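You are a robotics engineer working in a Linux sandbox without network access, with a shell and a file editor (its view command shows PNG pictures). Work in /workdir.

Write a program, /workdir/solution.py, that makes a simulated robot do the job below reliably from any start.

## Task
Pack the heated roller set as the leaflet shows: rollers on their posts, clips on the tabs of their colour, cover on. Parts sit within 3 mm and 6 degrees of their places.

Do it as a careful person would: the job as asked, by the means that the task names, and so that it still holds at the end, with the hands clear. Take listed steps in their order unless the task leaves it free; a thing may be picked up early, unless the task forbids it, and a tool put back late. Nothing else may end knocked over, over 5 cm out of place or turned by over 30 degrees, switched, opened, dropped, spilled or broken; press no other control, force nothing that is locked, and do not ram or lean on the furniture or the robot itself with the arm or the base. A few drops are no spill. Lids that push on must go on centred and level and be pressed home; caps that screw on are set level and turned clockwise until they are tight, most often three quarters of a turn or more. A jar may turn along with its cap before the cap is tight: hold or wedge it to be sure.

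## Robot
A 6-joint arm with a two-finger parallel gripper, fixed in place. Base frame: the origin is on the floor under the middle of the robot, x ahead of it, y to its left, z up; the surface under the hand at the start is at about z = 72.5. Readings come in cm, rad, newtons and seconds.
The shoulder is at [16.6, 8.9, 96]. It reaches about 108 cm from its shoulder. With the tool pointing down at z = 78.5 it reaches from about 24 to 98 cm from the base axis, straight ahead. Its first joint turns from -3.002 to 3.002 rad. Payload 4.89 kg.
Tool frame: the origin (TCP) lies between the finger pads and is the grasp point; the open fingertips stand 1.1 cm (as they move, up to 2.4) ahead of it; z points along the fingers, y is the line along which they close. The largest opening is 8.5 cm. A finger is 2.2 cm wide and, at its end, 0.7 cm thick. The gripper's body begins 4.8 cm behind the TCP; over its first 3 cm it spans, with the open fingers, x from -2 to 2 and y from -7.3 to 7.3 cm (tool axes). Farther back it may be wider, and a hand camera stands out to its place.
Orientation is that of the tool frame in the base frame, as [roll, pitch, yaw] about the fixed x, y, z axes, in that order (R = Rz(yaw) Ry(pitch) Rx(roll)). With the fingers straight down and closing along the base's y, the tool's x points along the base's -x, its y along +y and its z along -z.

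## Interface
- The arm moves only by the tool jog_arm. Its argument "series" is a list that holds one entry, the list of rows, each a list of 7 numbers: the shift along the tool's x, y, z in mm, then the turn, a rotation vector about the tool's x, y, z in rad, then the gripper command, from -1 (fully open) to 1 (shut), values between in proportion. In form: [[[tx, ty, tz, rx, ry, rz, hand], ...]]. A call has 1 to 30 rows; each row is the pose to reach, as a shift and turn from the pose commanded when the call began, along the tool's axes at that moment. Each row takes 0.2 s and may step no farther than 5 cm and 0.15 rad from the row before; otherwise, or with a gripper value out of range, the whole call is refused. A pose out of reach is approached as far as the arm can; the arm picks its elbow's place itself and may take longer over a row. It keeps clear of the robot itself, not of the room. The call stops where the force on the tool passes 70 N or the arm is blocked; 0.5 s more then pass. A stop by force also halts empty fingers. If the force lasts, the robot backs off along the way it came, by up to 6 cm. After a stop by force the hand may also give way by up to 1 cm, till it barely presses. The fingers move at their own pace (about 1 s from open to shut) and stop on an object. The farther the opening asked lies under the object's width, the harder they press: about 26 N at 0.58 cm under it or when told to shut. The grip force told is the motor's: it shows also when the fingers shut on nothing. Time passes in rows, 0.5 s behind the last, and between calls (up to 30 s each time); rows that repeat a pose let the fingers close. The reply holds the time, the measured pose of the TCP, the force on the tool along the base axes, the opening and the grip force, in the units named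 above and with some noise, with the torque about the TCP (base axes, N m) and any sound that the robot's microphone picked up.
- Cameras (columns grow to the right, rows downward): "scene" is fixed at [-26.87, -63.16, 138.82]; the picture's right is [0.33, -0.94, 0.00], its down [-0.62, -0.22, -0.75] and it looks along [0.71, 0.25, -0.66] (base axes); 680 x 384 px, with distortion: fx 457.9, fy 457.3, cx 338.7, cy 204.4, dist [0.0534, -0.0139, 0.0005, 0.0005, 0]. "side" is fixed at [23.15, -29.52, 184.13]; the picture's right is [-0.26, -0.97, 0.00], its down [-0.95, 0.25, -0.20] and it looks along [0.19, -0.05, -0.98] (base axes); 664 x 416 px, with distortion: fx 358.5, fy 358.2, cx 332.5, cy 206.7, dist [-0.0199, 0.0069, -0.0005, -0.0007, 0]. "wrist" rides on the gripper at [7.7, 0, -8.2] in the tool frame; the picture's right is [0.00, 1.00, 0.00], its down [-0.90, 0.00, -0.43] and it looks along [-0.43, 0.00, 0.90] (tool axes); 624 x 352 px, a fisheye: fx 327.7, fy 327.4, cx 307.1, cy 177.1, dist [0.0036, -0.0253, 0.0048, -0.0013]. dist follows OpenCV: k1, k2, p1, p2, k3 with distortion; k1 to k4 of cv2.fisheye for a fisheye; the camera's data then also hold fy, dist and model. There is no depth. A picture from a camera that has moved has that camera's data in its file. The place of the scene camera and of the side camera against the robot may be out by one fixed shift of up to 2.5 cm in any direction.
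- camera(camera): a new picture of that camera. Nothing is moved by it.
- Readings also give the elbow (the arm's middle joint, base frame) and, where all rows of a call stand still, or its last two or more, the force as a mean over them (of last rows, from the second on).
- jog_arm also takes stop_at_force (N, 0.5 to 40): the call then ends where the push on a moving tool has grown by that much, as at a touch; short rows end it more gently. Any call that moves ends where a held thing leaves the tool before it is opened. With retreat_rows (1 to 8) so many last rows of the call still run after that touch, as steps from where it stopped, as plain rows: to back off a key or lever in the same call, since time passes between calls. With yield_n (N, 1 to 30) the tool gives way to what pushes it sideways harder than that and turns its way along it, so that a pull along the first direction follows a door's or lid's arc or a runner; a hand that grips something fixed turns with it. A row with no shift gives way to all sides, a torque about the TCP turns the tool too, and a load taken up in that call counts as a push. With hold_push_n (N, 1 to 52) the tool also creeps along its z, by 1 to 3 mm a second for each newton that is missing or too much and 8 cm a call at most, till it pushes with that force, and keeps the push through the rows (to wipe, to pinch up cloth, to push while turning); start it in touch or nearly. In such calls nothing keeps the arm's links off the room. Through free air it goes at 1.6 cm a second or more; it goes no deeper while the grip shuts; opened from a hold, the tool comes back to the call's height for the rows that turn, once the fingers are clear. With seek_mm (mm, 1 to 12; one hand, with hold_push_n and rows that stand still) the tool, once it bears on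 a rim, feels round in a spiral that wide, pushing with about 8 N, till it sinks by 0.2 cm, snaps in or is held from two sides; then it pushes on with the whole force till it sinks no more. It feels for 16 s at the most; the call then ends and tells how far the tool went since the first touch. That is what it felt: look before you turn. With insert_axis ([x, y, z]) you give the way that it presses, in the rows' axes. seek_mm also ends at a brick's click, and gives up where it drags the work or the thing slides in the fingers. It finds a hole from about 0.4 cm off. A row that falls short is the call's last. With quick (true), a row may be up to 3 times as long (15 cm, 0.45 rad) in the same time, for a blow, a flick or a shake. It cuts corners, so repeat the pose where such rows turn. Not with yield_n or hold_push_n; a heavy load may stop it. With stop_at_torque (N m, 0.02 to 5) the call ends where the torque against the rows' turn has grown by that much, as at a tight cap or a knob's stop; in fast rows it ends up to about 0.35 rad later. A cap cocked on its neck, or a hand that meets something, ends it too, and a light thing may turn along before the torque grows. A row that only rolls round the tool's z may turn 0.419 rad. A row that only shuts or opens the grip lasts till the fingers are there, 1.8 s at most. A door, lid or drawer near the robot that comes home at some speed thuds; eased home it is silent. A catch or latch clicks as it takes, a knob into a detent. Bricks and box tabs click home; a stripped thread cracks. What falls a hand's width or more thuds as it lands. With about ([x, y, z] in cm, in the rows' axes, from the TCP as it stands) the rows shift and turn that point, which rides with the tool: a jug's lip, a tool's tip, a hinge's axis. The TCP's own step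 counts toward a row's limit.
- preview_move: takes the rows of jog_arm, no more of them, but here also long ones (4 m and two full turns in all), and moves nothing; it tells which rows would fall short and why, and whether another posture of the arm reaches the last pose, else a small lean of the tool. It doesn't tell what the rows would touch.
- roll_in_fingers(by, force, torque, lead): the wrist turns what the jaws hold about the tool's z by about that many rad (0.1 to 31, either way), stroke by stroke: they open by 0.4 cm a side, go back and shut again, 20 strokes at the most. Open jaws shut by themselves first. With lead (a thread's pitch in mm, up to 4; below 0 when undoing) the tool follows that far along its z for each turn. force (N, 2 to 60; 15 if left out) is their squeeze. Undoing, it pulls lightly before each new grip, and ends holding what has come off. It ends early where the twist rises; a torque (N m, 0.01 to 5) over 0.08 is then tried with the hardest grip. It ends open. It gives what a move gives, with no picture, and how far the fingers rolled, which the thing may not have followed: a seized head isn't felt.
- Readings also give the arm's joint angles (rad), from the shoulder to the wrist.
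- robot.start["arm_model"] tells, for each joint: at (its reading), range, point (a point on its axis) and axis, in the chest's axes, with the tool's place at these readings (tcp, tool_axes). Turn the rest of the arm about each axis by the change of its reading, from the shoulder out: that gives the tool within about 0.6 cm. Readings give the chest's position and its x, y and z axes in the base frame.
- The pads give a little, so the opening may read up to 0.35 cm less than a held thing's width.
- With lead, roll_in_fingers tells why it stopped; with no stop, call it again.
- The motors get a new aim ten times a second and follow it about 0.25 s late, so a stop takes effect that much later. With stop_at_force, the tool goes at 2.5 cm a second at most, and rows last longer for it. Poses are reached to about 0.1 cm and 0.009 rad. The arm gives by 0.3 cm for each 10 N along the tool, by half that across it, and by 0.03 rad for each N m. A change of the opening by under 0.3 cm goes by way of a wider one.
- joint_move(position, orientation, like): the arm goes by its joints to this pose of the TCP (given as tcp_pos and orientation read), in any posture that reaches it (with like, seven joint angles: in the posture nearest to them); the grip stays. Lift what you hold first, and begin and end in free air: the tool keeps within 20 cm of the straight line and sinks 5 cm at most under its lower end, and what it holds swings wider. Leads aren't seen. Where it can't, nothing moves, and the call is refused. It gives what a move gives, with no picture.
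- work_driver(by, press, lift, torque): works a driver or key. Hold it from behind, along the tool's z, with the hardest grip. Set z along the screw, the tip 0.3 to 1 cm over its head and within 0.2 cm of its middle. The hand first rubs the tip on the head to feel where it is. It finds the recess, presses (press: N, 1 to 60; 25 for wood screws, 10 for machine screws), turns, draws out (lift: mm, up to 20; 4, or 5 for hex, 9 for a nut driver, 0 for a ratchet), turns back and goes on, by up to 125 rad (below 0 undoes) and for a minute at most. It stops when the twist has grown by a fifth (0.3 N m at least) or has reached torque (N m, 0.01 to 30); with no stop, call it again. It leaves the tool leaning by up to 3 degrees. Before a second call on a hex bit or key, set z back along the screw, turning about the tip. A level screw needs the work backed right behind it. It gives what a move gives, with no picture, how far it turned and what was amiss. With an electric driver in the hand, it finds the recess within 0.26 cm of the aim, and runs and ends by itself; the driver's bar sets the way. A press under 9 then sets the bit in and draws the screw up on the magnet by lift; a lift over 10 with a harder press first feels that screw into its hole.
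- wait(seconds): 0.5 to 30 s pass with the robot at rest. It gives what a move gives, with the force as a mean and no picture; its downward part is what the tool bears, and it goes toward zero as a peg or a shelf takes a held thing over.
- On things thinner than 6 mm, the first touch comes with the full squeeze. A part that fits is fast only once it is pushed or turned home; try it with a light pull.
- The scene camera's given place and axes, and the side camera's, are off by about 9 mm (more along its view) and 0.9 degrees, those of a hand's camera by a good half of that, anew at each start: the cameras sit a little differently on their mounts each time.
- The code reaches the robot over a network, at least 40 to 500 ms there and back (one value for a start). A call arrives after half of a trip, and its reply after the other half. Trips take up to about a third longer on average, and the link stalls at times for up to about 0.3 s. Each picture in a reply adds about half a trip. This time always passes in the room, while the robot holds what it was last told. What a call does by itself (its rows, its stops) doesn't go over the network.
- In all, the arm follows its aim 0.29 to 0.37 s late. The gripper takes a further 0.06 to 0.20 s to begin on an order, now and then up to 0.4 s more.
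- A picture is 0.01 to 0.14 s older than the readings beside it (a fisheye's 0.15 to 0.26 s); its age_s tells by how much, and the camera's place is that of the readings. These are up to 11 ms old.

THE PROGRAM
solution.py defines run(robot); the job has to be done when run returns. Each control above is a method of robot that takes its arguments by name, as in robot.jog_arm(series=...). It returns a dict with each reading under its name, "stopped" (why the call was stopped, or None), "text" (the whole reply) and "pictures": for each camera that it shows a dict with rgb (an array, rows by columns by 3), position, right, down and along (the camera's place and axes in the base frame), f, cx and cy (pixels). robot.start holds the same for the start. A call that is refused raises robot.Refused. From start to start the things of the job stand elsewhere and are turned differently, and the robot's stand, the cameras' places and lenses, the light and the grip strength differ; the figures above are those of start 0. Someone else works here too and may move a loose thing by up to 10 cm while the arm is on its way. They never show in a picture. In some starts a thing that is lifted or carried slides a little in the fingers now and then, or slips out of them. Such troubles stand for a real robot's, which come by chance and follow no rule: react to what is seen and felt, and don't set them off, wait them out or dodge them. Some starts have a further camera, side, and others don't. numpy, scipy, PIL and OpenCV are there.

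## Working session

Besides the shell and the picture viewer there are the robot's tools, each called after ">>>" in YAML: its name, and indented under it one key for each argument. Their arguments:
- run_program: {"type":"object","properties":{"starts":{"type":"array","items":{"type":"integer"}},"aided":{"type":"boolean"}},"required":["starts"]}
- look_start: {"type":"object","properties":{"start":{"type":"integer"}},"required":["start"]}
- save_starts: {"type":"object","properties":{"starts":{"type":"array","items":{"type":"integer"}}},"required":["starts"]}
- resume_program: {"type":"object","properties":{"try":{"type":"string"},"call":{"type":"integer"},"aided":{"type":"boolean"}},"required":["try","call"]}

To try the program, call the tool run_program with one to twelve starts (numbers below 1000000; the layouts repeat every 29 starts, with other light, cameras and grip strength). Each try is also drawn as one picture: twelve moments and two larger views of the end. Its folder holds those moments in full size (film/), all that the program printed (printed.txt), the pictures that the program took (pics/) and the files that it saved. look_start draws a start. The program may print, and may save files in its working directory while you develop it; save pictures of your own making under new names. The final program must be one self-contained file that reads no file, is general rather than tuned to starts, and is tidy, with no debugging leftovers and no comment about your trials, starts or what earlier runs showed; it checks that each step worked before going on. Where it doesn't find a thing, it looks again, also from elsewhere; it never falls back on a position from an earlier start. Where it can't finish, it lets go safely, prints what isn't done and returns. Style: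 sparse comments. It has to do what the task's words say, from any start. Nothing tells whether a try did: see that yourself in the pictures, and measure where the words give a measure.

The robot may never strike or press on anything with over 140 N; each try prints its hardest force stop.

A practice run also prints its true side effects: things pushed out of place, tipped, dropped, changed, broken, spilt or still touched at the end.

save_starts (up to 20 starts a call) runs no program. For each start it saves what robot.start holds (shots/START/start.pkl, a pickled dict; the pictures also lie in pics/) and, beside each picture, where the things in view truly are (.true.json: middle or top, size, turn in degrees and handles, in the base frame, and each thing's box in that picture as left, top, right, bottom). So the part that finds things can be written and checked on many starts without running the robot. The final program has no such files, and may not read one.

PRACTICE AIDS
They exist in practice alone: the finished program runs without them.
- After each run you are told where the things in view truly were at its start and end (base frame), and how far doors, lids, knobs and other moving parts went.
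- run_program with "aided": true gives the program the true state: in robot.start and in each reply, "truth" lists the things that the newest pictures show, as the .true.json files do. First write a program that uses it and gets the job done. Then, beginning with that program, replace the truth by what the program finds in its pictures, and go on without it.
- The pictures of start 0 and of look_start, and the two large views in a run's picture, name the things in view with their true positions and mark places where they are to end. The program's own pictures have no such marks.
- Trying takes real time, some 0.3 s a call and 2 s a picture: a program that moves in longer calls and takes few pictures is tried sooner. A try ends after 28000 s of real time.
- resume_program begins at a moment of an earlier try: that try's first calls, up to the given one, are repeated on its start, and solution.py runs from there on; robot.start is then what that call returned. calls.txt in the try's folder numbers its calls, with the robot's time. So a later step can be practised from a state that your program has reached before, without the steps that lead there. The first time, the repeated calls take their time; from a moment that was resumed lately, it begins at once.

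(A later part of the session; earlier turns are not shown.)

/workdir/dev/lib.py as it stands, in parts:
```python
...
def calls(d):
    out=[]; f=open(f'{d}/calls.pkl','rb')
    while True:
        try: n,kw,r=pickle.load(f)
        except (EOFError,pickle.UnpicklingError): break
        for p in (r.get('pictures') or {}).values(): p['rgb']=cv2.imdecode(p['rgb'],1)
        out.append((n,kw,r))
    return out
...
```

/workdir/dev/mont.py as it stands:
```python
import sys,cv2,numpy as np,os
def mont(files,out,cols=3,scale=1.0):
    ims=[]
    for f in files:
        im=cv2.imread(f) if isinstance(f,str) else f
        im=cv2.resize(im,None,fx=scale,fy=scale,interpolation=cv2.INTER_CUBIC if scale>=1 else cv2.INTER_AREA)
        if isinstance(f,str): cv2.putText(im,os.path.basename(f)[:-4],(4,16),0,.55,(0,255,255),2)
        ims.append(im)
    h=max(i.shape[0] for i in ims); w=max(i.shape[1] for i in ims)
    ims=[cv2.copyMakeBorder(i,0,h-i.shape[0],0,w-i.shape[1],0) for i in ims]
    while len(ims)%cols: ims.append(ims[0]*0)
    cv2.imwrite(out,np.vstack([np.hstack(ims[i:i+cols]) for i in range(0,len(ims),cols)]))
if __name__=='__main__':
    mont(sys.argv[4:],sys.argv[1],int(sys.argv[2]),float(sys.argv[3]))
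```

```bash
cd /workdir; cat src/h_job.py; cat dev/shim.py dev/lib.py dev/ev.sh dev/sub.py
```

```text
# ---------------------------------------------------------------- the job

class GiveUp(Exception):
    pass


class Job:
    # Where the camera looks down to see the whole table: x, y and heading in the base's frame.
    SURVEY = ((-14, -2, 0), (-40, -2, 0), (0, 12, 90), (14, -2, 180), (40, -2, 180))
    HIGH = 44.0
    TRIES = 8

    def __init__(self, robot):
        self.robot, self.arm = robot, Arm(robot)
        picture = robot.start["pictures"]["wrist"]
        axes = Rotation.from_matrix(np.transpose([picture[key] for key in ("right", "down", "along")])).as_matrix()
        self.mount = inverse(self.arm.tool) @ pose(picture["position"], axes)
        self.tint = self.bench = self.held = self.span = None

    def space(self, *without):
        return Space(self.bench, self.arm.chain, without)

    def shape(self, opening=0.0):
        hand = hand_shape(round(max(self.arm.width, opening), 1), None)
        return np.vstack([hand, load_shape(self.bench.held, self.held)]) if self.bench.held else hand

    def look(self):
        picture = self.robot.camera(camera="wrist")["pictures"]["wrist"]
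        if self.tint is None:
            self.tint = table_tint(picture["rgb"])
        return View(picture, self.arm.tool, self.arm.width, self.mount, self.tint)

    def travel(self, goal, opening=0.0):
        """Goes over everything to a pose in free air, and sets an empty hand's opening on the way."""
        arm, loaded = self.arm, self.bench.held is not None
        opening = 0.0 if loaded else opening or arm.opening
        corners = self.space().route(arm.aim, goal, self.shape(opening), self.bench.table + ROLLER_LENGTH + 1.2, loaded)
        if corners is None:
            log("no route")
            return False
        if abs(opening - arm.opening) > 0.05:
            if corners[0][2, 3] > arm.aim[2, 3] + 1 and not arm.move(corners[0]):
                return False
            arm.opening = opening
        return arm.move(*corners)

    def look_at(self, point, height, heading, lean=-25 * DEG):
        """A picture with the point in its middle, from as near to that way as the arm can; or None."""
        out = unit(point * (1, 1, 0))
        for tilt, swing, rise in sorted(itertools.product((0, 10, 20, 30, 40), (0, 25, -25, 50, -50), (0, 8, 16)),
                                        key=lambda way: way[0] + abs(way[1]) / 4 + way[2]):
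            R = turn(np.cross(out, UP) * tilt * DEG) @ tool_axes(heading + swing * DEG, lean)
            along = R @ self.mount[:3, 2]
            if along[2] > -0.7:
                continue
            tool = pose(point + along * (height + rise) / along[2] - R @ self.mount[:3, 3], R)
            if self.bench is None:
                if self.arm.chain.solve(tool) is not None:
                    return self.look() if self.arm.move(tool) else None
                continue
            space = self.space()
            if space.hand_room(tool, self.shape(8.5)) > 2 and space.reaches(tool) and self.travel(tool, 8.5):
                return self.look()
        return None

    # ------------------------------------------------------------ finding things

    def locate_base(self, near, least=1):
        views = []
        for swing in (0, 10, -10, 25, -25, 42, -42):
            spot = yawed(swing * DEG) @ near
            views += filter(None, [self.look_at(spot, self.HIGH, bearing(spot))])
            base = find_base(views, spot, near[2]) if len(views) >= least else None
            if base is not None:
                return base, views
        raise GiveUp("the base was not found")

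    def survey(self):
        arm, scene = self.arm, self.robot.start["pictures"]["scene"]
        eye, along = np.array(scene["position"]), np.array(scene["along"])
        near = eye + along * (TABLE_GUESS - eye[2]) / along[2]
        near[:2] = unit(near[:2]) * np.clip(np.linalg.norm(near[:2]), 60, 72)
        arm.move(shifted(arm.aim, UP * max(TABLE_GUESS + self.HIGH - 10 - arm.aim[2, 3], 0)))
        base, views = self.locate_base(near)
        for x, y, heading in self.SURVEY:
            views += filter(None, [self.look_at(apply(base, (x, y, 0)), self.HIGH, bearing(base[:, 0]) + heading * DEG)])
        self.settle(views, base)
        for colour, view in itertools.product(COLOURS, views):
            self.bench.discover_rollers(view, colour)
        tops = np.array([apply(thing.T, UP * ROLLER_LENGTH) for thing in self.bench.standing()]).reshape(-1, 3)
        crowding = (cdist(tops, tops) < 14).sum(axis=1) - 0.3 * np.maximum(np.linalg.norm(tops[:, :2], axis=1) - 72, 0)
        for top in tops[np.argsort(-crowding)][:3]:
            for twist in (-120, 0, 120):
                views += filter(None, [self.look_at(top, 19, arm.chain.azimuth(top) + twist * DEG, 5 * DEG)])
            if self.settle(views, self.bench.base):
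                break
        self.bench.refresh(*views, tumbled=False)
        keep("survey", self)

    def settle(self, views, base):
        """Calibrates the camera on the views and lays out the bench anew. True if they agree well."""
        self.mount, table, good = calibrate(views, self.mount, base[2, 3])
        for view in views:
            view.remount(self.mount)
        found = find_base(views, base[:3, 3], table)
        base, sides = fit_base(pose((*base[:2, 3], table), base[:3, :3]) if found is None else found, views)
        outline = find_table(views, base)
        leaflet = find_leaflet(views, base, outline)
        log("settle", good, self.mount[:3, 3], base[:3, 3], round(bearing(base[:, 0]) / DEG, 2), sides, leaflet is not None)
        self.bench = Bench(base, outline, pose((0, 0, -100)) if leaflet is None else leaflet)
        return good and min(sides) >= 20

    def recheck_base(self):
        """Looks down on the base, and follows it if it is not where it was."""
        bench = self.bench
        views = [self.look_at(apply(bench.base, (x, 0, 0)), self.HIGH, bearing(bench.base[:, 1])) for x in (8, -8)]
        views = [view for view in views if view]
        base, sides = fit_base(bench.base, views) if views else (None, [0] * 4)
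        if sorted(sides)[1] < 20:
            base = self.locate_base(bench.base[:3, 3], 3)[0]
            base = min(base, base @ pose(R=yawed(np.pi)), key=bench.base_shift)
        log("RECHECK", bench.base_shift(base), sides)
        if bench.base_shift(base) > 0.25:
            bench.move_base(base)

    def sought(self):
        return [thing for thing in self.bench.missing() if thing.searches < 2]

    def search(self):
        """Looks for what is missing: round where it was last, then all over the table."""
        bench = self.bench
        last = [np.r_[thing.middle[:2], bench.table] for thing in self.sought() if thing.T is not None]
        looks = [(spot, 30, twist) for twist in (0, 100) for spot in last]
        looks += [(apply(bench.base, (x, y, 0)), 34, twist) for twist in (0, 110)
                  for y in (-8, 14, 30) for x in (0, 26, -26, 50, -50)]
        for spot, height, twist in looks:
            if not self.sought():
                return
            log("search", [str(t) for t in bench.missing()], spot)
            view = self.look_at(spot, height + 10 * bench.things[-1].lost, self.arm.chain.azimuth(spot) + twist * DEG)
            if view:
                keep("search", self)
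                bench.refresh(view)
        for thing in bench.missing():
            thing.searches += 1

    def inspect(self, thing):
        """Looks at a thing from several sides."""
        azimuth = self.arm.chain.azimuth(thing.middle)
        keep("inspect", self)
        twists = sorted(wrap(bearing(thing.T[:, 2]) + np.arange(4) * np.pi / 2 - azimuth), key=abs)[:3]
        views = [self.look_at(thing.middle, 19, azimuth + twist, 5 * DEG) for twist in sorted(twists)]
        views = [view for view in views if view][::-1]
        if views:
            self.bench.examine(thing, views)

    def sits_close(self, thing, seat, slack=1.0):
        middle = apply(self.bench.base @ seat.local, UP * thing.level)
        view = self.look_at(middle, 18, bearing(self.bench.base[:, 1]), (-10 if thing.kind == "roller" else -22) * DEG)
        return view and self.bench.sits(thing, seat, view, slack)

    # ------------------------------------------------------------ picking

    def plan_grasp(self, thing, *without):
        space = self.space(thing, *without)
        return space.best(space.grasps(thing, self.arm.aim), 13, TIGHTER)

    def approach(self, thing):
        """Brings the open hand over a thing. Returns the grasp once a close picture bears it out."""
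        arm, bench = self.arm, self.bench
        grasp = self.plan_grasp(thing)
        for _ in range(4):
            if grasp is None:
                return None
            tips = apply(grasp.tool, UP * fingertip(grasp.closed))[2]
            above = max(bench.table + ROLLER_LENGTH, thing.solids()[-1].top) + 2.2 - tips
            if not self.travel(shifted(grasp.tool, UP * above), grasp.opening):
                return None
            view = self.look()
            keep("approach", self)
            bench.refresh(view)
            if not thing.lost and not bench.examine(thing, [view]):
                self.inspect(thing)
            if thing.lost or self.sought():
                return None
            grasp = self.plan_grasp(thing)
            if grasp and apart(grasp.tool, arm.aim) < 1.2 and np.linalg.norm(rotvec(inverse(grasp.tool) @ arm.aim)) < 0.2:
                return grasp
        return None

    def pick(self, thing):
        arm, bench = self.arm, self.bench
        grasp = self.approach(thing)
        if grasp is None:
            return False
        log("grasp", thing, round(grasp.cost, 1), grasp.tool[:3, 3], grasp.tool[:3, 2], round(grasp.opening, 1))
        hover = shifted(grasp.tool, UP * (arm.aim[2, 3] - grasp.tool[2, 3]))
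        arm.opening, thing.views = grasp.opening, []
        arm.move(hover, grasp.tool, stride=1.0, stop_at_force=5)
        miss = inverse(arm.tool) @ grasp.tool
        if np.linalg.norm(miss[:3, 3]) < 0.4:
            arm.grip(0)
            log("closed", arm.width, miss[:3, 3])
            if abs(arm.width - grasp.closed + 0.05) < 0.3:
                held = inverse(grasp.tool) @ thing.T
                if thing.kind == "roller":
                    held = held @ pose(R=yawed(bearing(held[1]) - np.pi / 2 if abs(held[1, 2]) < 0.7 else bearing(held[2])))
                self.held = pose(miss[:3, 3] * (1, 0, 1), turn(rotvec(miss) * (0, 1, 0))) @ held
                self.span, bench.held, thing.seat = grasp.closed, thing, None
                return True
            arm.grip(grasp.opening)
        log("MISSED", miss[:3, 3])
        arm.move(shifted(hover, 4 * UP))
        bench.refresh(self.look())
        return False

    def holding(self):
        bench = self.bench
        if bench.held and self.arm.width < self.span - 0.6:
            log("SLIPPED", bench.held, self.arm.tool[:3, 3], self.arm.reading["stopped"])
            bench.held.T, bench.held.lost = self.arm.tool @ self.held, True
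            bench.held = None
        return bench.held is not None

    # ------------------------------------------------------------ placing

    def clear_backdrop(self, hover):
        """A pose at or beside hover from which nothing of its colour shows behind the held thing."""
        thing, space, shape = self.bench.held, self.space(), self.shape()

        def clearance(T):
            middle = apply(T @ self.held, UP * thing.level)
            line = sight(middle, 2 * middle - apply(T, self.mount[:3, 3]))
            gaps = [solid.gap(line).min() for solid in self.bench.coloured(thing.colour, thing)]
            return min(2.0, *gaps) - 9 * (space.hand_room(T, shape) < 0.8)

        return max((hover @ pose((0, y, 0)) for y in (0, 3, -3)), key=clearance)

    def check_grip(self, view):
        """Follows the held thing if it has slid in the fingers. True if it has."""
        thing, tool = self.bench.held, view.tool
        expected = tool @ self.held
        patch = self.bench.patch(view, thing, apply(expected, UP * thing.level))
        keep("grip", self)

        def fit(freedoms, tilt, drop):
            start = shifted(tool @ pose(1.3 * UP, turn([0, tilt, 0])) @ pose(-1.3 * UP) @ self.held, -drop * UP)
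            return fit_outline(thing, [patch], start, freedoms, plumb_axes(tool[:3, 1]), (3, 1, 1)[-len(freedoms):])

        def best(freedoms, tilts):
            return max((fit(freedoms, tilt, drop) for tilt in tilts for drop in (0, 1.0)), key=lambda f: f[0])

        def clearly_better(score, other):
            return score > 0.85 and 1 - score < (0.5 if thing.kind == "roller" else 0.35) * (1 - other)

        score, T = best([2], [0])
        if thing.kind != "cover" and score < 0.975:
            free = best([0, 2, 4], (0, 0.35, -0.35))
            score, T = free if clearly_better(free[0], score) else (score, T)
        change, before = inverse(expected) @ T, match(thing, [patch], expected)
        log("grip", thing, round(before, 3), round(score, 3), change[:3, 3], rotvec(change) / DEG)
        slid = clearly_better(score, before) and (
            np.linalg.norm(change[:2, 3]) > 0.14 or abs(change[2, 3]) > 0.3 or np.linalg.norm(rotvec(change)) > 3 * DEG)
        if slid:
            log("SLID")
            self.held = inverse(tool) @ T
        return slid

    def lower(self, option, hover):
        """Lowers the held thing till it rests. True if that is at the depth where it should, allowing for a slide."""
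        arm, goal, seat = self.arm, option.tool, option.seat
        arm.move(hover, shifted(goal, -0.45 * UP), stride=0.5, stop_at_force=9 if seat else 4)
        short = arm.tool[2, 3] - goal[2, 3]
        log("lower", round(short, 2), (arm.tool - goal)[:2, 3], bool(arm.reading["stopped"]), arm.reading["contact_force"], arm.width)
        if seat and seat.kind != "clip" and 0.45 * seat.depth < short < seat.depth + 1.3 and self.holding():
            arm.seek(10, 4)
            short = arm.tool[2, 3] - goal[2, 3]
            log("SEEK", round(short, 2), (arm.tool - goal)[:2, 3], arm.reading["stopped"])
        return self.holding() and short < 1.3

    def way_down(self, thing, due):
        """Where the held thing goes: on its seat if due, else on free table, else back where it came from."""
        space, now = self.space(), self.arm.aim
        seating = space.best(space.seatings(thing, self.held, now, self.span), 8) if due else None
        return (seating or space.best(space.stagings(thing, self.held, now, self.span), 8)
                or Option(0, thing.T @ inverse(self.held), self.span + 1.0, self.span))

    def place(self, thing, due):
        arm, bench = self.arm, self.bench
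        misses = 0
        for _ in range(12):
            if not self.holding():
                break
            option = self.way_down(thing, due and misses < 2)
            clear = 7.6 if not option.seat else POST_TOP + 1.3 if thing.kind == "clip" else DECK + ROLLER_LENGTH + 1.1
            bottom = thing.solids(option.tool @ self.held)[0].corners()[:, 2].min()
            hover = shifted(option.tool, UP * max(bench.table + clear - bottom, 3))
            log("place", thing, bool(option.seat), round(option.cost, 1), option.tool[:3, 3], option.tool[:3, 2])
            if not self.travel(self.clear_backdrop(hover) if option.seat else hover):
                misses += 1
            elif (option.seat or misses) and self.check_grip(self.look()):
                continue
            elif self.lower(option, hover) or misses > 3 and self.holding():
                self.release(thing, option)
            elif self.holding():
                misses += 1
                arm.move(hover)
        if self.holding():
            raise GiveUp(f"{thing} could not be put down")
        if due and misses > 1 and not thing.lost:
            self.recheck_base()

    def release(self, thing, option):
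        arm, bench = self.arm, self.bench
        arm.grip(option.opening)
        thing.T, thing.range, bench.held = option.tool @ self.held, np.inf, None
        above = shifted(arm.aim, UP * 6.5)
        overhead = shifted(above, 0.8 * (thing.middle - apply(above, self.mount[:3, 3])) * (1, 1, 0))
        if option.seat and thing.kind == "clip" and self.space().hand_room(overhead, self.shape()) > 1:
            arm.move(above, overhead)
        else:
            arm.move(above)
        view = self.look()
        keep("released", self)
        if option.seat and thing.kind != "cover" and not bench.shows_base(view):
            self.recheck_base()
        if option.seat and (bench.sits(thing, option.seat, view) or self.sits_close(thing, option.seat)):
            thing.T, thing.seat = bench.base @ option.seat.local, option.seat
        elif option.seat:
            log("NOT SEATED")
        elif thing.upright and thing.T[2, 3] < bench.table + 1.5:
            thing.T = pose((*thing.T[:2, 3], bench.table), yawed(bearing(thing.T[:, 0])))
        bench.refresh(view)

    # ------------------------------------------------------------ the order of work

    def take_over(self, thing):
        """Has a closer look at a fallen thing, which may even have fallen into its place."""
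        if self.bench.fallen(thing):
            self.inspect(thing)
        for seat in self.bench.free_seats(thing):
            place = self.bench.base @ seat.local
            if not thing.lost and apart(place, thing.T) < 0.5 and self.sits_close(thing, seat):
                thing.T, thing.seat = place, seat

    def make_room(self, thing):
        """Sets aside a neighbour that keeps the hand from the thing."""
        others = [other for other in self.bench.standing() if other is not thing and not other.lost
                  and other.solids()[0].gap(thing.middle) < 9]
        others.sort(key=lambda other: other.solids()[0].gap(thing.middle) + 9 * bool(other.seat))
        log("BLOCKED", thing, [str(other) for other in others])
        keep("blocked", self)
        if self.plan_grasp(thing, *others):
            others.sort(key=lambda other: self.plan_grasp(thing, other) is None)
            other = next(filter(self.plan_grasp, others), None)
            if other and self.pick(other):
                self.place(other, due=False)

    def audit(self):
        """Checks that the parts still sit as they were put."""
        bench = self.bench
        view = self.look_at(apply(bench.base, (3, -3, 0)), 33, bearing(bench.base[:, 1]))
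        keep("audit", self)
        for part in bench.things[:-1]:
            seat = part.seat
            if not (view and bench.sits(part, seat, view, 1.4)) and self.sits_close(part, seat, 1.4) is False:
                log("AUDIT", part)
                part.seat = None
        return all(part.seat for part in bench.things[:-1])

    def choose(self):
        """The handiest thing of the leaflet's first unfinished step, or None if it has yet to be found."""
        todo = [thing for thing in self.bench.things if not thing.seat]
        step = [thing for thing in todo if thing.step == todo[0].step and thing.attempts < self.TRIES]
        known = [thing for thing in step if not thing.lost]
        if not known and not set(step) & set(self.sought()):
            raise GiveUp(f"{todo[0]} could not be {'found' if todo[0].lost else 'seated'}")

        def cost(thing):
            grasp = self.plan_grasp(thing)
            return 2 * thing.attempts + (grasp.cost if grasp else 50)

        return min(known, key=cost, default=None)

    def pack(self):
        bench = self.bench
        while not all(thing.seat for thing in bench.things):
            self.search()
            thing = self.choose()
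            if thing is None or thing.kind == "cover" and not bench.fallen(thing) and not self.audit():
                continue
            thing.attempts += 1
            self.take_over(thing)
            if thing.seat or thing.lost:
                continue
            if self.plan_grasp(thing) is None:
                self.make_room(thing)
            elif self.pick(thing):
                self.place(thing, due=not bench.fallen(thing))

    def withdraw(self):
        """Puts what is still in the hand back where it came from, and lifts the hand clear."""
        arm, bench = self.arm, self.bench
        if self.holding():
            home = bench.held.T @ inverse(self.held)
            if not self.travel(shifted(home, 8 * UP)):
                arm.move(shifted(arm.aim, 8 * UP), shifted(home, UP * (arm.aim[2, 3] + 8 - home[2, 3])), stop_at_force=9)
            arm.move(shifted(arm.aim, UP * (home[2, 3] - arm.aim[2, 3] - 0.4)), stride=0.5, stop_at_force=4)
            arm.grip(arm.width + 1.0)
        arm.move(shifted(arm.aim, UP * max(bench.table + 28 - arm.aim[2, 3], 0)))


def run(robot):
    job = Job(robot)
    try:
        job.survey()
        job.pack()
    except (GiveUp, robot.Refused) as reason:
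        print(f"Not done: {reason}.")
    if job.bench:
        job.withdraw()
        for thing in job.bench.things:
            if not thing.seat:
                print(f"Not done: {thing} is not in its place.")


import pickle as _pk, time as _tm
class _Logged:
    def __init__(s, robot):
        s._r = robot; s.n = 0; s.t = 0; s.start = robot.start; s.Refused = robot.Refused; s._f = open('calls.pkl', 'wb')
        _pk.dump(('start', {}, s._slim(robot.start)), s._f)
    def _slim(s, r):
        r = dict(r)
        if r.get('pictures'):
            r['pictures'] = {k: {**p, 'rgb': cv2.imencode('.png', p['rgb'])[1]} for k, p in r['pictures'].items()}
        return r
    def __getattr__(s, name):
        def call(**kw):
            if s.n > 520: raise RuntimeError('call cap')
            r = getattr(s._r, name)(**kw)
            s.n += 1; s.t = r.get('time_s', s.t)
            snd = [l for l in r['text'].split('\n') if 'sound' in l or 'thud' in l]
            if snd or (r.get('stopped') and 'as much as was asked' not in r['stopped']): log('  stopped:', r.get('stopped'), snd)
            _pk.dump((name, kw, s._slim(r)), s._f); s._f.flush()
            return r
        return call
np.set_printoptions(precision=2, suppress=True, linewidth=200)
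_R = [None]
def log(*a):
    with open('log.txt', 'a') as f: print('%3d %4.0f %4.0f' % (_R[0].n, _R[0].t, _tm.time() - _T0), *a, file=f)
_T0 = _tm.time()
def _plain(o, memo):
    if isinstance(o, (list, tuple)): return [_plain(x, memo) for x in o]
    if isinstance(o, (Bench, Thing, Seat, Solid)):
        if id(o) not in memo:
            memo[id(o)] = d = {'__class': type(o).__name__}
            d.update({k: _plain(v, memo) if k != 'views' else [] for k, v in o.__dict__.items()})
        return memo[id(o)]
    return o
def keep(tag, job):
    with open('kept.pkl', 'ab') as f: _pk.dump((tag, _R[0].n, dict(bench=_plain(job.bench, {}), held=job.held, mount=job.mount, tint=job.tint, aim=job.arm.aim)), f)
_run = run
def run(robot):
    _R[0] = _Logged(robot)
    _run(_R[0])
import glob,pickle,sys,time,os
os.environ['OPENBLAS_NUM_THREADS']='1'
sys.path.insert(0,'/workdir/dev')
from mont import mont
for _f in sorted(glob.glob('/workdir/src/*.py')): exec(compile(open(_f).read(),_f,'exec'))
np.set_printoptions(precision=2,suppress=True,linewidth=170)
def start(s): return pickle.load(open(f'/workdir/shots/{s}/start.pkl','rb'))
def tool_of(r): return pose(r['tcp_pos'],Rotation.from_euler('xyz',r['orientation']).as_matrix())
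def cam_of(p): return pose(p['position'],Rotation.from_matrix(np.array([p['right'],p['down'],p['along']]).T).as_matrix())
def draw(im,view,P,col=(0,255,255),k=1):
    for u in view.project(P).reshape(-1,2):
        if np.all(abs(u)<3000): cv2.circle(im,tuple(np.round((u*k+(k-1)/2)*8).astype(int)),6,col,-1,cv2.LINE_AA,3)
def rect(h,z,n=30):
    t=np.linspace(-1,1,n); o=np.ones(n)
    return np.vstack([np.c_[a*h[0],b*h[1],o*z] for a,b in ((t,o),(t,-o),(o,t),(-o,t))])
def calls(d):
    out=[]; f=open(f'{d}/calls.pkl','rb')
    while True:
        try: n,kw,r=pickle.load(f)
        except (EOFError,pickle.UnpicklingError): break
        for p in (r.get('pictures') or {}).values(): p['rgb']=cv2.imdecode(p['rgb'],1)
        out.append((n,kw,r))
    return out
def shots_of(C):
    last=C[0][2]; out=[]
    for n,kw,r in C[1:]:
        if 'tcp_pos' in r: last=r
        if n=='camera' and 'wrist' in r['pictures']: out.append((r['pictures']['wrist'],tool_of(last),last['gripper_width']))
    return out
import json
COL={'large':'purple','medium':'pink','small':'teal'}
def truth(s): return json.load(open(f'/workdir/shots/{s%29}/pics/000_side.true.json'))['things']
def overlay(view,bench,k=1):
    im=cv2.resize(view.rgb[...,::-1],None,fx=k,fy=k,interpolation=cv2.INTER_CUBIC)
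    for t in bench.standing():
        for P in ([apply(t.T,p) for p in PIECES[t.kind]] if t.kind!='roller' else [t.solids()[0].corners()])+([t.solids()[0].corners()] if t.kind=='cover' else []):
            if ((P-view.p)@view.R[:,2]).min()>1:
                h=cv2.convexHull(np.round((view.project(P)*k+(k-1)/2)*8).astype('i4')); cv2.polylines(im,[h],True,(0,0,255) if t.lost else (0,255,255),1,cv2.LINE_AA,3)
    draw(im,view,apply(bench.base,rect(DECK_HALF,DECK)),(0,255,0),k)
    return im
def log(*a): print(*a)
def surveyed(s):
    C=calls(f'/workdir/runs/006_start{s}'); S=C[0][2]; M=inverse(tool_of(S))@cam_of(S['pictures']['wrist'])
    sh=shots_of(C); tint=table_tint(sh[0][0]['rgb']); V=[View(p,T,w,M,tint) for p,T,w in sh]
    b=find_base(V[:1],V[0].on_level(V[0].middle,72.5),72.5)
    M2,z,ok=calibrate(V,M,72.5)
    for v in V: v.remount(M2)
    b=find_base(V,b[:3,3],z)
    o=find_table(V,b); B=Bench(b,o,find_leaflet(V,b,o)); B.refresh(*V,tumbled=False)
    return S,B,Chain(S),V
def keep(*a): pass
def _rich(o,memo):
    if isinstance(o,list): return [_rich(x,memo) for x in o]
    if isinstance(o,dict) and '__class' in o:
        if id(o) not in memo:
            memo[id(o)]=n=object.__new__(globals()[o['__class']])
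            n.__dict__.update({k:_rich(v,memo) for k,v in o.items() if k!='__class'})
        return memo[id(o)]
    return o
def kept(d,tag=None):
    f=open(f'{d}/kept.pkl','rb'); out=[]
    while True:
        try: t,n,s=pickle.load(f)
        except EOFError: return out
        if tag in (None,t): s['bench']=_rich(s['bench'],{}); out.append((t,n,s))
def view_at(C,i,s):
    while C[i][0]!='camera': i+=1
    r=next(c[2] for c in C[i::-1] if 'tcp_pos' in c[2])
    return View(C[i][2]['pictures']['wrist'],tool_of(r),r['gripper_width'],s['mount'],s['tint'])
def show_patch(p,th,T,k=4):
    im=np.repeat((p.seen*255).astype('u1')[:,None],3,1); im[~p.usable]=im[~p.usable]//2+np.array((110,0,0),'u1'); im[p.doubtful&p.usable,0]//=3; im[p.doubtful&p.usable,1]|=60
    im=cv2.resize(im.reshape(56,56,3),None,fx=k,fy=k,interpolation=cv2.INTER_LINEAR); d=cv2.resize(th.outline(p,T).reshape(56,56),None,fx=k,fy=k); im[abs(d)<.15]=(0,0,255); return im
def rgb_patch(v,p,k=4):
    pts=p.eye+np.c_[p.grid/p.focal,np.ones(len(p.grid))]@p.R.T
    im=np.dstack([v.sample(v.rgb[...,c].astype('f4'),pts).reshape(56,56) for c in (2,1,0)]).astype('u1')
    return cv2.resize(im,None,fx=k,fy=k,interpolation=cv2.INTER_CUBIC)
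for d in "$@"; do echo "== $d $(cat $d/printed.txt | head -c 300)"; grep -E "SLID|SLIPPED|MISSED|SEEK|NOT SEATED|BLOCKED|AUDIT|stopped|no route|place .* False|lost|search" $d/log.txt | cut -c1-170; done
def sub(p,a,b):
    p='/workdir/src/'+p; s=open(p).read(); assert s.count(a)==1,(p,a,s.count(a)); open(p,'w').write(s.replace(a,b))
def between(p,a,b,new):
    p='/workdir/src/'+p; s=open(p).read(); i=s.index(a); j=s.index(b,i) if b else len(s); open(p,'w').write(s[:i]+new+s[j:])
```

```bash
cd /workdir; sed -n '/^24[0-9] /,$p' runs/014_start77/log.txt | cut -c1-190 | head -120; ls runs/014_start77 runs/014_start77/film
```

```text
240  648  859 grasp a teal roller 0.0 [ 30.41 -43.82  78.01] [ 0.  0. -1.] 3.7
242  654  863 closed 2.24 [-0.1  -0.15 -0.  ]
242  654  863 place a teal roller True 0.7 [ 57.37 -10.3   81.81] [ 0.  0. -1.]
244  658  869 grip a teal roller 0.987 0.987 [ 0.    0.   -0.01] [0. 0. 0.]
245  661  873 lower 4.18 [ 0.06 -0.05] True [-0.1, 0.9, 0.0] 2.24
246  666  884   stopped: stopped in row 3: it sank and bears again, or is held from two sides; the commanded pose is now the measured one []
246  666  884 SEEK -0.0 [ 0.06 -0.01] stopped in row 3: it sank and bears again, or is held from two sides; the commanded pose is now the measured one
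249  669  888 base [-0.06  0.  ] 0.08 [39  5  0 47]
249  669  888 sits a teal roller True True 1.0 [-0.05  0.02] -0.0
251  674  893 grasp a teal roller 0.0 [ 39.22 -33.6   78.01] [ 0.  0. -1.] 3.7
253  680  896 closed 2.25 [ 0.04 -0.07  0.06]
253  680  896 place a teal roller True 0.7 [61.45 -6.3  81.87] [-0. -0. -1.]
254  683  900   stopped: stopped in row 12: the held thing left the tool; the commanded pose is now the measured one ['heard: thud']
254  683  900 SLIPPED a teal roller [ 52.79 -16.94  89.17] stopped in row 12: the held thing left the tool; the commanded pose is now the measured one
254  683  900 search ['a teal roller'] [ 52.74 -16.95  72.55]
256  688  905 blob a teal roller 1.0 [ 38.88 -23.6   73.7 ] [ 0.67 -0.75  0.  ]
256  688  905 found a teal roller [ 38.88 -23.6   73.7 ] [ 0.67 -0.75  0.  ]
258  696  913 grasp a teal roller 0.3 [ 55.64 -59.78  78.01] [ 0.  0. -1.] 3.7
259  700  915 MISSED [-0.42  0.24  0.18]
263  709  925 grasp a teal roller 0.4 [62.24  4.84 78.01] [ 0.  0. -1.] 3.7
265  714  928 closed 2.24 [ 0.12 -0.04  0.02]
265  714  928 place a teal roller True 0.8 [61.51 -6.38 81.83] [-0.  0. -1.]
267  717  933 grip a teal roller 0.986 0.986 [-0.    0.   -0.01] [0. 0. 0.]
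268  722  942 lower -0.01 [ 0.01 -0.04] True [1.3, 0.6, 1.1] 2.24
271  726  948 base [-0.03 -0.01] 0.03 [ 6  6 16 59]
271  726  948 sits a teal roller True True 1.0 [0.02 0.02] -0.0
273  732  954 grasp a teal roller 0.4 [ 55.59 -59.79  78.01] [ 0.  0. -1.] 3.7
275  738  957 closed 2.23 [-0.07  0.04 -0.15]
275  738  957 place a teal roller True 0.8 [65.3  -2.34 81.66] [-0.  0. -1.]
277  744  964 grip a teal roller 0.986 0.988 [ 0.   -0.   -0.06] [0. 0. 0.]
278  749  970 lower 0.01 [ 0.05 -0.04] True [0.2, 0.7, 0.1] 2.23
281  752  975 base [ 0.03 -0.02] 0.07 [ 0  8 10 46]
281  752  975 sits a teal roller True True 1.0 [0.02 0.03] -0.0
287  770  991 orient 0.06
287  770  991 examine a teal roller 0.992 [ 42.88 -28.16  73.7 ] [-0.66  0.75  0.  ] 3
289  779  997 orient 0.5
289  779  997 examine a teal roller 1.0 [ 42.88 -28.14  73.7 ] [-0.67  0.74  0.  ] 4
289  779  997 grasp a teal roller 8.0 [ 39.73 -24.63  75.6 ] [ 0.45 -0.5  -0.74] 3.7
290  783  999 MISSED [2.29 0.13 2.62]
298  802 1017 orient 0.14
298  802 1017 examine a teal roller 0.993 [ 42.9  -28.16  73.7 ] [-0.67  0.74  0.  ] 3
300  812 1024 orient 0.5
300  812 1024 examine a teal roller 1.001 [ 42.89 -28.16  73.7 ] [-0.67  0.74  0.  ] 4
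300  812 1024 grasp a teal roller 8.0 [ 39.73 -24.65  75.6 ] [ 0.45 -0.5  -0.74] 3.7
301  816 1026 MISSED [2.17 0.02 2.36]
309  837 1043 orient 0.15
309  837 1043 examine a teal roller 0.989 [ 42.88 -28.16  73.7 ] [-0.67  0.75  0.  ] 3
311  847 1049 orient 0.48
311  847 1049 examine a teal roller 0.998 [ 42.88 -28.16  73.7 ] [-0.67  0.75  0.  ] 4
311  847 1049 grasp a teal roller 8.0 [ 39.73 -24.64  75.6 ] [ 0.45 -0.5  -0.74] 3.7
312  850 1051 MISSED [2.17 0.05 2.36]
320  869 1068 orient 0.12
320  869 1068 examine a teal roller 0.992 [ 42.89 -28.18  73.7 ] [-0.67  0.75  0.  ] 3
322  879 1074 orient 0.47
322  879 1074 examine a teal roller 1.0 [ 42.88 -28.16  73.7 ] [-0.67  0.74  0.  ] 4
322  879 1074 grasp a teal roller 8.0 [ 39.73 -24.65  75.6 ] [ 0.45 -0.5  -0.74] 3.7
323  882 1076 MISSED [2.36 0.2  2.82]
331  900 1093 orient 0.12
331  900 1093 examine a teal roller 0.992 [ 42.91 -28.19  73.7 ] [-0.67  0.74  0.  ] 3
333  910 1099 orient 0.48
333  910 1099 examine a teal roller 1.0 [ 42.9  -28.18  73.7 ] [-0.67  0.75  0.  ] 4
333  910 1099 grasp a teal roller 8.0 [ 39.76 -24.66  75.6 ] [ 0.45 -0.5  -0.74] 3.7
334  914 1101 MISSED [2.25 0.19 2.54]
342  933 1117 orient 0.17
342  933 1117 examine a teal roller 0.991 [ 42.89 -28.14  73.7 ] [-0.67  0.74  0.  ] 3
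344  942 1124 orient 0.48
344  942 1124 examine a teal roller 0.998 [ 42.87 -28.15  73.7 ] [-0.67  0.75  0.  ] 4
344  942 1124 grasp a teal roller 8.0 [ 39.72 -24.63  75.6 ] [ 0.45 -0.5  -0.74] 3.7
345  945 1125 MISSED [ 2.2  -0.07  2.63]
353  964 1141 orient 0.14
353  964 1141 examine a teal roller 0.99 [ 42.91 -28.16  73.7 ] [-0.67  0.74  0.  ] 3
355  973 1147 orient 0.46
355  973 1147 examine a teal roller 0.999 [ 42.9  -28.16  73.7 ] [-0.67  0.74  0.  ] 4
355  973 1147 grasp a teal roller 8.0 [ 39.75 -24.65  75.6 ] [ 0.45 -0.5  -0.74] 3.7
356  977 1149 MISSED [ 2.08 -0.13  2.24]
runs/014_start77:
calls.pkl
calls.txt
film
film.png
kept.pkl
log.txt
pics
printed.txt
solution.py

runs/014_start77/film:
00_0s.png
01_41s.png
02_98s.png
03_130s.png
04_167s.png
05_216s.png
06_315s.png
07_400s.png
08_498s.png
09_619s.png
10_859s.png
11_981s.png
```

```bash
cd /workdir; grep -nE "settle|RECHECK|base |SEEK|SLID|lower" runs/014_start78/log.txt | cut -c1-170 | head -80; echo;  grep -nE "settle|RECHECK|base |SEEK|SLID" runs/014_start135/log.txt | cut -c1-170
```

```text
1:  3    5    8 find_base 1.28 [ 0 59 39  0]
2: 13   24   53 find_base 1.39 [ 85 149 117 198]
3: 13   24   58 settle True [ 8.07 -0.2  -8.88] [ 55.51 -55.5   72.55] -135.01 [117 199  86 148] True
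16: 20   54  118 find_base 1.5 [ 89 265 175 226]
17: 20   54  119 settle True [ 8.17 -0.25 -8.92] [ 55.47 -55.5   72.57] -134.94 [179 229  90 265] True
49: 27   90  154 lower 0.02 [0.06 0.1 ] True [-0.1, -0.6, -0.5] 1.81
50: 30   93  159 base [0.05 0.05] 0.09 [10 55 13  0]
57: 37  114  183 lower 0.02 [ 0.02 -0.11] False [1.9, 2.8, 6.0] 1.81
58: 40  118  189 base [0.06 0.04] 0.09 [17 53 19  0]
65: 47  141  215 lower -0.11 [-0.06  0.  ] False [-0.1, 1.4, 8.3] 1.8
66: 50  144  220 base [ 0.04 -0.03] 0.09 [24 35 22  0]
73: 57  164  245 lower -0.01 [-0.03 -0.03] False [1.0, 0.6, 6.6] 1.82
74: 60  168  251 base [ 0.04 -0.  ] 0.07 [34 21 26 25]
81: 67  191  278 lower 0.0 [ 0.01 -0.07] True [0.1, 0.4, 0.5] 1.79
82: 70  194  282 base [ 0.   -0.05] 0.09 [36 23 23 16]
91: 81  227  322 lower -0.01 [0.02 0.02] True [0.6, 0.0, 1.0] 1.81
92: 84  230  327 base [0.01 0.01] 0.06 [21 19  9  0]
99: 93  257  363 lower 0.02 [ 0.02 -0.07] False [-1.1, 1.8, 7.7] 3.54
100: 96  261  369 base [-0.01  0.05] 0.05 [39 43  0 40]
106:103  283  399 lower 0.02 [-0.04  0.06] True [0.4, -0.8, 0.2] 3.55
107:106  286  404 base [0.03 0.07] 0.07 [ 3 26 22 36]
113:112  308  436 SLID
115:114  318  451 lower 0.61 [ 0.13 -0.14] True [-0.2, -0.2, -0.1] 3.61
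120:124  340  479 lower 4.59 [0.   0.06] True [0.7, 0.5, -0.2] 3.6
121:125  357  520 SEEK 4.62 [0.04 0.12] None
124:129  363  531 lower 4.59 [ 0.12 -0.06] True [0.1, -0.6, 0.9] 3.6
125:130  381  571 SEEK 4.59 [ 0.11 -0.02] None
128:134  391  586 lower -0.0 [ 0.14 -0.09] True [-0.1, -0.8, 1.0] 3.6
129:141  402  601 RECHECK 1.3601998922146483 [ 46  45  61 118]
134:148  428  636 lower 4.29 [ 0.09 -0.04] True [0.0, 0.2, -0.7] 3.5
136:149  436  650 SEEK 0.03 [-0.01  0.14] stopped in row 3: it sank and bears again, or is held from two sides; the commanded pose is now the measured one
137:152  439  655 base [-0.17 -0.12] 0.41 [ 2 16  0  0]
138:156  448  665 RECHECK 0.1234024920235405 [ 50  33  67 118]
144:163  469  691 lower 0.03 [ 0.14 -0.  ] True [-0.5, 0.4, 0.3] 3.55
145:166  472  696 base [-0.05  0.  ] 0.12 [ 0 20 25  8]
151:173  493  720 lower 0.03 [ 0.07 -0.01] True [0.1, 1.3, 0.5] 2.88
152:176  495  724 base [-0.05  0.02] 0.13 [39  7  0 53]
158:183  514  748 lower 0.0 [0.02 0.02] True [0.0, -0.3, 0.0] 2.85
159:186  516  753 base [-0.01  0.01] 0.07 [ 5 19 15 44]
165:193  536  777 lower 0.02 [ 0.03 -0.06] True [0.8, 0.1, -0.4] 2.82
166:196  539  781 base [-0.01  0.02] 0.08 [ 2 12 35 28]
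172:203  557  801 lower -0.01 [0.06 0.02] True [0.2, 0.6, -0.6] 2.85
173:206  560  806 base [-0.07 -0.04] 0.15 [ 1  9 37  0]
179:213  580  827 lower 0.01 [0.08 0.  ] True [-0.3, 0.1, 0.4] 2.26
180:216  582  831 base [-0.01 -0.02] 0.04 [ 1 26  3 36]
181:220  591  839 RECHECK 0.09934940352580378 [ 51  28  52 118]
187:227  612  863 lower 0.01 [-0.01  0.02] True [1.0, 0.3, 0.0] 2.24
188:230  615  867 base [-0.01  0.02] 0.06 [ 3  6 16 59]
194:237  637  889 lower -0.01 [ 0.09 -0.05] False [-0.1, 0.6, 3.9] 2.29
195:240  639  893 base [0.01 0.01] 0.08 [ 2  0 21 47]
201:247  659  914 lower -0.01 [0.03 0.07] True [-0.5, 0.9, -0.1] 2.26
202:250  662  918 base [-0.03  0.01] 0.07 [ 2  2 36 30]
230:265  696  950 lower 0.03 [0.06 0.04] True [0.0, 0.6, -2.5] 1.63

1:  3    3    6 find_base 1.39 [ 0 56 39 58]
2: 13   22   41 find_base 1.41 [ 79 160 116 214]
3: 13   22   42 settle True [ 7.52 -0.14 -8.  ] [66.1  -9.54 72.87] -134.99 [115 211  78 162] True
16: 20   50  113 find_base 1.43 [ 79 220 171 284]
17: 20   50  117 settle True [ 7.47 -0.14 -7.69] [66.09 -9.54 72.57] -134.96 [170 283  78 223] True
50: 31   97  189 base [0.03 0.01] 0.06 [34 24 27 27]
58: 41  121  218 base [0.03 0.04] 0.07 [10 55 13  0]
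67: 53  146  250 base [-0.02  0.01] 0.03 [27 13 26 59]
76: 65  178  288 base [0.02 0.08] 0.09 [19  2 24 54]
84: 75  201  319 base [0.01 0.02] 0.03 [17 54 19  0]
96: 89  236  364 RECHECK 0.059923315864367215 [ 51  93  62 106]
103: 99  260  394 base [0.02 0.  ] 0.03 [24 35 24  0]
110:109  281  421 base [-0.02  0.05] 0.06 [27 42  0 37]
117:119  302  449 base [0.06 0.04] 0.1 [ 0 34 13 27]
124:129  325  480 base [-0.    0.01] 0.03 [ 0 25 21 15]
131:139  348  509 base [-0.02  0.01] 0.04 [ 0 28 21  3]
138:149  370  542 base [-0.06  0.03] 0.09 [39  6  0 53]
145:157  410  633 SEEK -0.08 [-0.12 -0.23] None
146:160  413  640 base [ 0.5 -0. ] 0.51 [ 3 10 13 47]
147:164  421  650 RECHECK 0.46341362175505835 [ 48  46  55 111]
154:174  443  681 base [ 0.01 -0.01] 0.04 [ 1 19 22 28]
161:184  464  710 base [ 0.   -0.01] 0.05 [ 0 18 17 20]
168:194  487  743 base [-0.05  0.02] 0.07 [39  6  0 51]
175:204  509  774 base [-0.06  0.01] 0.09 [25 10  7 55]
182:214  533  806 base [-0.02 -0.01] 0.05 [ 1 14 11 40]
189:224  554  833 base [-0.01 -0.01] 0.07 [ 0 16 12 32]
```

```bash
cd /workdir; sed -n '108,140p' runs/014_start78/log.txt | cut -c1-190; echo; sed -n '139,150p' runs/014_start135/log.txt | cut -c1-190; cat > dev/q1.py <<'E'
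from lib import *
C=calls('/workdir/runs/014_start77')
for i in (259,290,301):
    n,kw,r=C[i]; print(i,n,{k:v for k,v in kw.items() if k!='series'},len(kw['series'][0])); print(r['text']); print('prev', C[i-2][2]['tcp_pos'], C[i-2][2]['contact_force'])
C=calls('/workdir/runs/014_start78')
for i in (124,125,129,130,148,149):
    n,kw,r=C[i]; print(i,n,{k:v for k,v in kw.items() if k!='series'},len(kw['series'][0])); print(r['text'])
E
cd dev; python3 q1.py | cut -c1-260 | grep -vE "^(joint angles|chest|elbow)"
```

```text
106  286  404 sits a purple roller True True 1.0 [-0.   -0.03] 0.0
108  296  420 grasp a purple roller 2.2 [ 34.58 -92.82  77.81] [ 0.27 -0.23 -0.93] 5.0
110  302  424 closed 3.55 [ 0.11 -0.04 -0.03]
110  302  425 place a purple roller True 0.8 [ 62.43 -56.39  81.62] [ 0.29  0.21 -0.93]
112  308  436 grip a purple roller 0.843 0.991 [-2.94 -0.   -0.04] [ 0.   28.47 -0.  ]
112  308  436 SLID
112  308  437 place a purple roller False 3.4 [ 28.3  -76.36  78.47] [ 0.58 -0.49 -0.65]
114  318  451 lower 0.61 [ 0.13 -0.14] True [-0.2, -0.2, -0.1] 3.61
119  327  463 grasp a purple roller 0.0 [ 27.83 -76.12  77.89] [ 0.  0. -1.] 5.0
121  332  467 closed 3.6 [-0.01  0.08  0.03]
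121  332  467 place a purple roller True 0.7 [ 62.69 -56.21  81.72] [-0. -0. -1.]
123  337  475 grip a purple roller 0.987 0.987 [-0.    0.   -0.03] [0. 0. 0.]
124  340  479 lower 4.59 [0.   0.06] True [0.7, 0.5, -0.2] 3.6
125  357  520 SEEK 4.62 [0.04 0.12] None
126  358  523 place a purple roller True 0.6 [ 62.69 -56.21  81.72] [-0. -0. -1.]
128  360  527 grip a purple roller 0.987 0.987 [-0.    0.   -0.01] [0. 0. 0.]
129  363  531 lower 4.59 [ 0.12 -0.06] True [0.1, -0.6, 0.9] 3.6
130  381  571 SEEK 4.59 [ 0.11 -0.02] None
131  382  574 place a purple roller False 3.3 [ 28.47 -76.5   77.92] [-0.  0. -1.]
133  386  581 grip a purple roller 0.987 0.987 [-0.    0.   -0.01] [0. 0. 0.]
134  391  586 lower -0.0 [ 0.14 -0.09] True [-0.1, -0.8, 1.0] 3.6
141  402  601 RECHECK 1.3601998922146483 [ 46  45  61 118]
143  413  617 grasp a purple roller 3.7 [ 42.05 -96.    77.67] [ 0.2  -0.54 -0.82] 5.0
145  420  622 closed 3.5 [ 0.01 -0.01  0.03]
145  420  622 place a purple roller True 0.9 [ 62.7  -54.14  81.5 ] [-0.05 -0.57 -0.82]
147  425  632 grip a purple roller 0.987 0.989 [-0.   -0.   -0.05] [0. 0. 0.]
148  428  636 lower 4.29 [ 0.09 -0.04] True [0.0, 0.2, -0.7] 3.5
149  436  650   stopped: stopped in row 3: it sank and bears again, or is held from two sides; the commanded pose is now the measured one []
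149  436  650 SEEK 0.03 [-0.01  0.14] stopped in row 3: it sank and bears again, or is held from two sides; the commanded pose is now the measured one
152  439  655 base [-0.17 -0.12] 0.41 [ 2 16  0  0]
156  448  665 RECHECK 0.1234024920235405 [ 50  33  67 118]
156  448  665 sits a purple roller True True 1.0 [-0.07 -0.07] 0.0
158  453  671 grasp a purple roller 0.0 [ 28.6  -76.58  77.89] [ 0.  0. -1.] 5.0

149  370  542 sits a pink roller True True 1.0 [-0.07 -0.04] 0.0
151  374  548 grasp a pink roller 0.0 [52.02  6.52 77.97] [ 0.  0. -1.] 4.3
153  379  552 closed 2.84 [0.02 0.03 0.  ]
153  379  552 place a pink roller True 0.7 [ 65.26 -10.11  81.77] [-0. -0. -1.]
155  383  558 grip a pink roller 0.979 0.98 [-0.    0.01  0.04] [0. 0. 0.]
156  386  563 lower 4.04 [ 0.1  -0.11] True [-1.1, 3.0, -0.5] 2.84
157  410  633 SEEK -0.08 [-0.12 -0.23] None
160  413  640 base [ 0.5 -0. ] 0.51 [ 3 10 13 47]
164  421  650 RECHECK 0.46341362175505835 [ 48  46  55 111]
164  421  650 sits a pink roller True True 1.0 [-0.06  0.09] 0.0
166  427  656 grasp a pink roller 0.1 [ 40.37 -11.45  77.97] [ 0.  0. -1.] 4.3
168  432  660 closed 2.81 [ 0.   -0.27  0.  ]
259 jog_arm {'stop_at_force': 5} 8
time_s: 699.9
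tcp_pos: [55.26, -60.09, 78.2]
orientation: [-3.138, -0.003, -2.976]
contact_force: [0.4, -0.4, 0.0]
moment: [0.01, -0.03, 0.01]
gripper_width: 3.74
grasp_force: 0.1
joints allow a turn about the tool's z of: [4.189, -1.745]
prev [55.18, -60.0, 83.33] [0.2, 0.0, 0.3]
290 jog_arm {'stop_at_force': 5} 9
time_s: 782.9
tcp_pos: [39.59, -24.69, 79.09]
orientation: [3.14, 0.733, 2.3]
contact_force: [1.2, -0.4, 0.7]
moment: [-0.04, 0.0, -0.02]
gripper_width: 3.74
grasp_force: 0.2
out of reach, approached as far as the arm can: row 5 (row 5: the arm would meet the robot's body; short by 0.6 cm and 0.0 rad)
joints allow a turn about the tool's z of: [3.142, -2.793]
prev [39.84, -24.71, 82.6] [0.1, -0.1, 0.2]
301 jog_arm {'stop_at_force': 5} 9
time_s: 816.1
tcp_pos: [39.74, -24.69, 78.81]
orientation: [3.14, 0.733, 2.304]
contact_force: [-0.7, -0.1, 0.5]
moment: [-0.03, 0.03, -0.01]
gripper_width: 3.73
grasp_force: 0.0
out of reach, approached as far as the arm can: row 6 (row 6: the arm would meet the robot's body; short by 1.2 cm and 0.0 rad)
joints allow a turn about the tool's z of: [3.142, -2.793]
prev [39.92, -24.61, 82.45] [0.6, -0.1, -0.7]
124 jog_arm {'stop_at_force': 9} 18
time_s: 339.7
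tcp_pos: [62.69, -56.15, 86.31]
orientation: [-3.14, -0.003, -3.058]
contact_force: [0.7, 0.5, -0.2]
moment: [0.0, 0.0, -0.01]
gripper_width: 3.6
grasp_force: 32.8
joints allow a turn about the tool's z of: [4.014, -1.92]
stopped in row 9: the force on the tool changed by as much as was asked; the commanded pose now lies on the row's line, as far along as the tool got
125 jog_arm {'hold_push_n': 10, 'seek_mm': 4, 'insert_axis': [-0.0029999955000020256, 0.0015926457495540793, 0.9999942317366219]} 3
time_s: 357.1
tcp_pos: [62.73, -56.09, 86.34]
orientation: [-3.136, -0.002, -3.065]
contact_force: [-2.4, -1.9, 7.6]
mean force: [-0.1, 0.14, 7.51]
moment: [0.04, 0.11, 0.03]
gripper_width: 3.6
grasp_force: 32.8
joints allow a turn about the tool's z of: [4.014, -1.92]
the tool went since the first touch: [0.01, 0.08, 0.0]
129 jog_arm {'stop_at_force': 9} 18
time_s: 363.3
tcp_pos: [62.81, -56.27, 86.31]
orientation: [3.136, -0.004, -3.048]
contact_force: [0.1, -0.6, 0.9]
moment: [0.0, 0.01, 0.02]
gripper_width: 3.6
grasp_force: 32.6
joints allow a turn about the tool's z of: [4.014, -1.92]
stopped in row 9: the force on the tool changed by as much as was asked; the commanded pose now lies on the row's line, as far along as the tool got
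130 jog_arm {'hold_push_n': 10, 'seek_mm': 4, 'insert_axis': [-0.003999989333341865, -0.005592579694610211, 0.9999763612894519]} 3
time_s: 380.7
tcp_pos: [62.8, -56.23, 86.31]
orientation: [3.141, -0.005, -3.058]
contact_force: [-2.8, -0.8, 9.3]
mean force: [-0.02, 0.07, 7.62]
moment: [0.09, 0.08, 0.02]
gripper_width: 3.6
grasp_force: 32.7
joints allow a turn about the tool's z of: [4.014, -1.92]
the tool went since the first touch: [-0.01, 0.05, 0.01]
148 jog_arm {'stop_at_force': 9} 18
time_s: 427.9
tcp_pos: [62.79, -54.18, 85.79]
orientation: [3.136, 0.609, 1.483]
contact_force: [0.0, 0.2, -0.7]
moment: [-0.03, 0.04, 0.02]
gripper_width: 3.5
grasp_force: 32.4
joints allow a turn about the tool's z of: [2.269, -3.665]
stopped in row 9: the force on the tool changed by as much as was asked; the commanded pose now lies on the row's line, as far along as the tool got
149 jog_arm {'hold_push_n': 10, 'seek_mm': 4, 'insert_axis': [0.5720475257855377, -0.004587185073179623, 0.8202076480841599]} 3
time_s: 435.7
tcp_pos: [62.69, -54.0, 81.53]
orientation: [3.136, 0.62, 1.484]
contact_force: [1.8, -1.1, 1.3]
mean force: [0.08, 0.55, 4.5]
moment: [0.0, 0.04, 0.02]
gripper_width: 3.5
grasp_force: 32.9
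joints allow a turn about the tool's z of: [2.269, -3.665]
the tool went since the first touch: [-0.07, 0.14, 0.01]
stopped in row 3: it sank and bears again, or is held from two sides; the commanded pose is now the measured one
```

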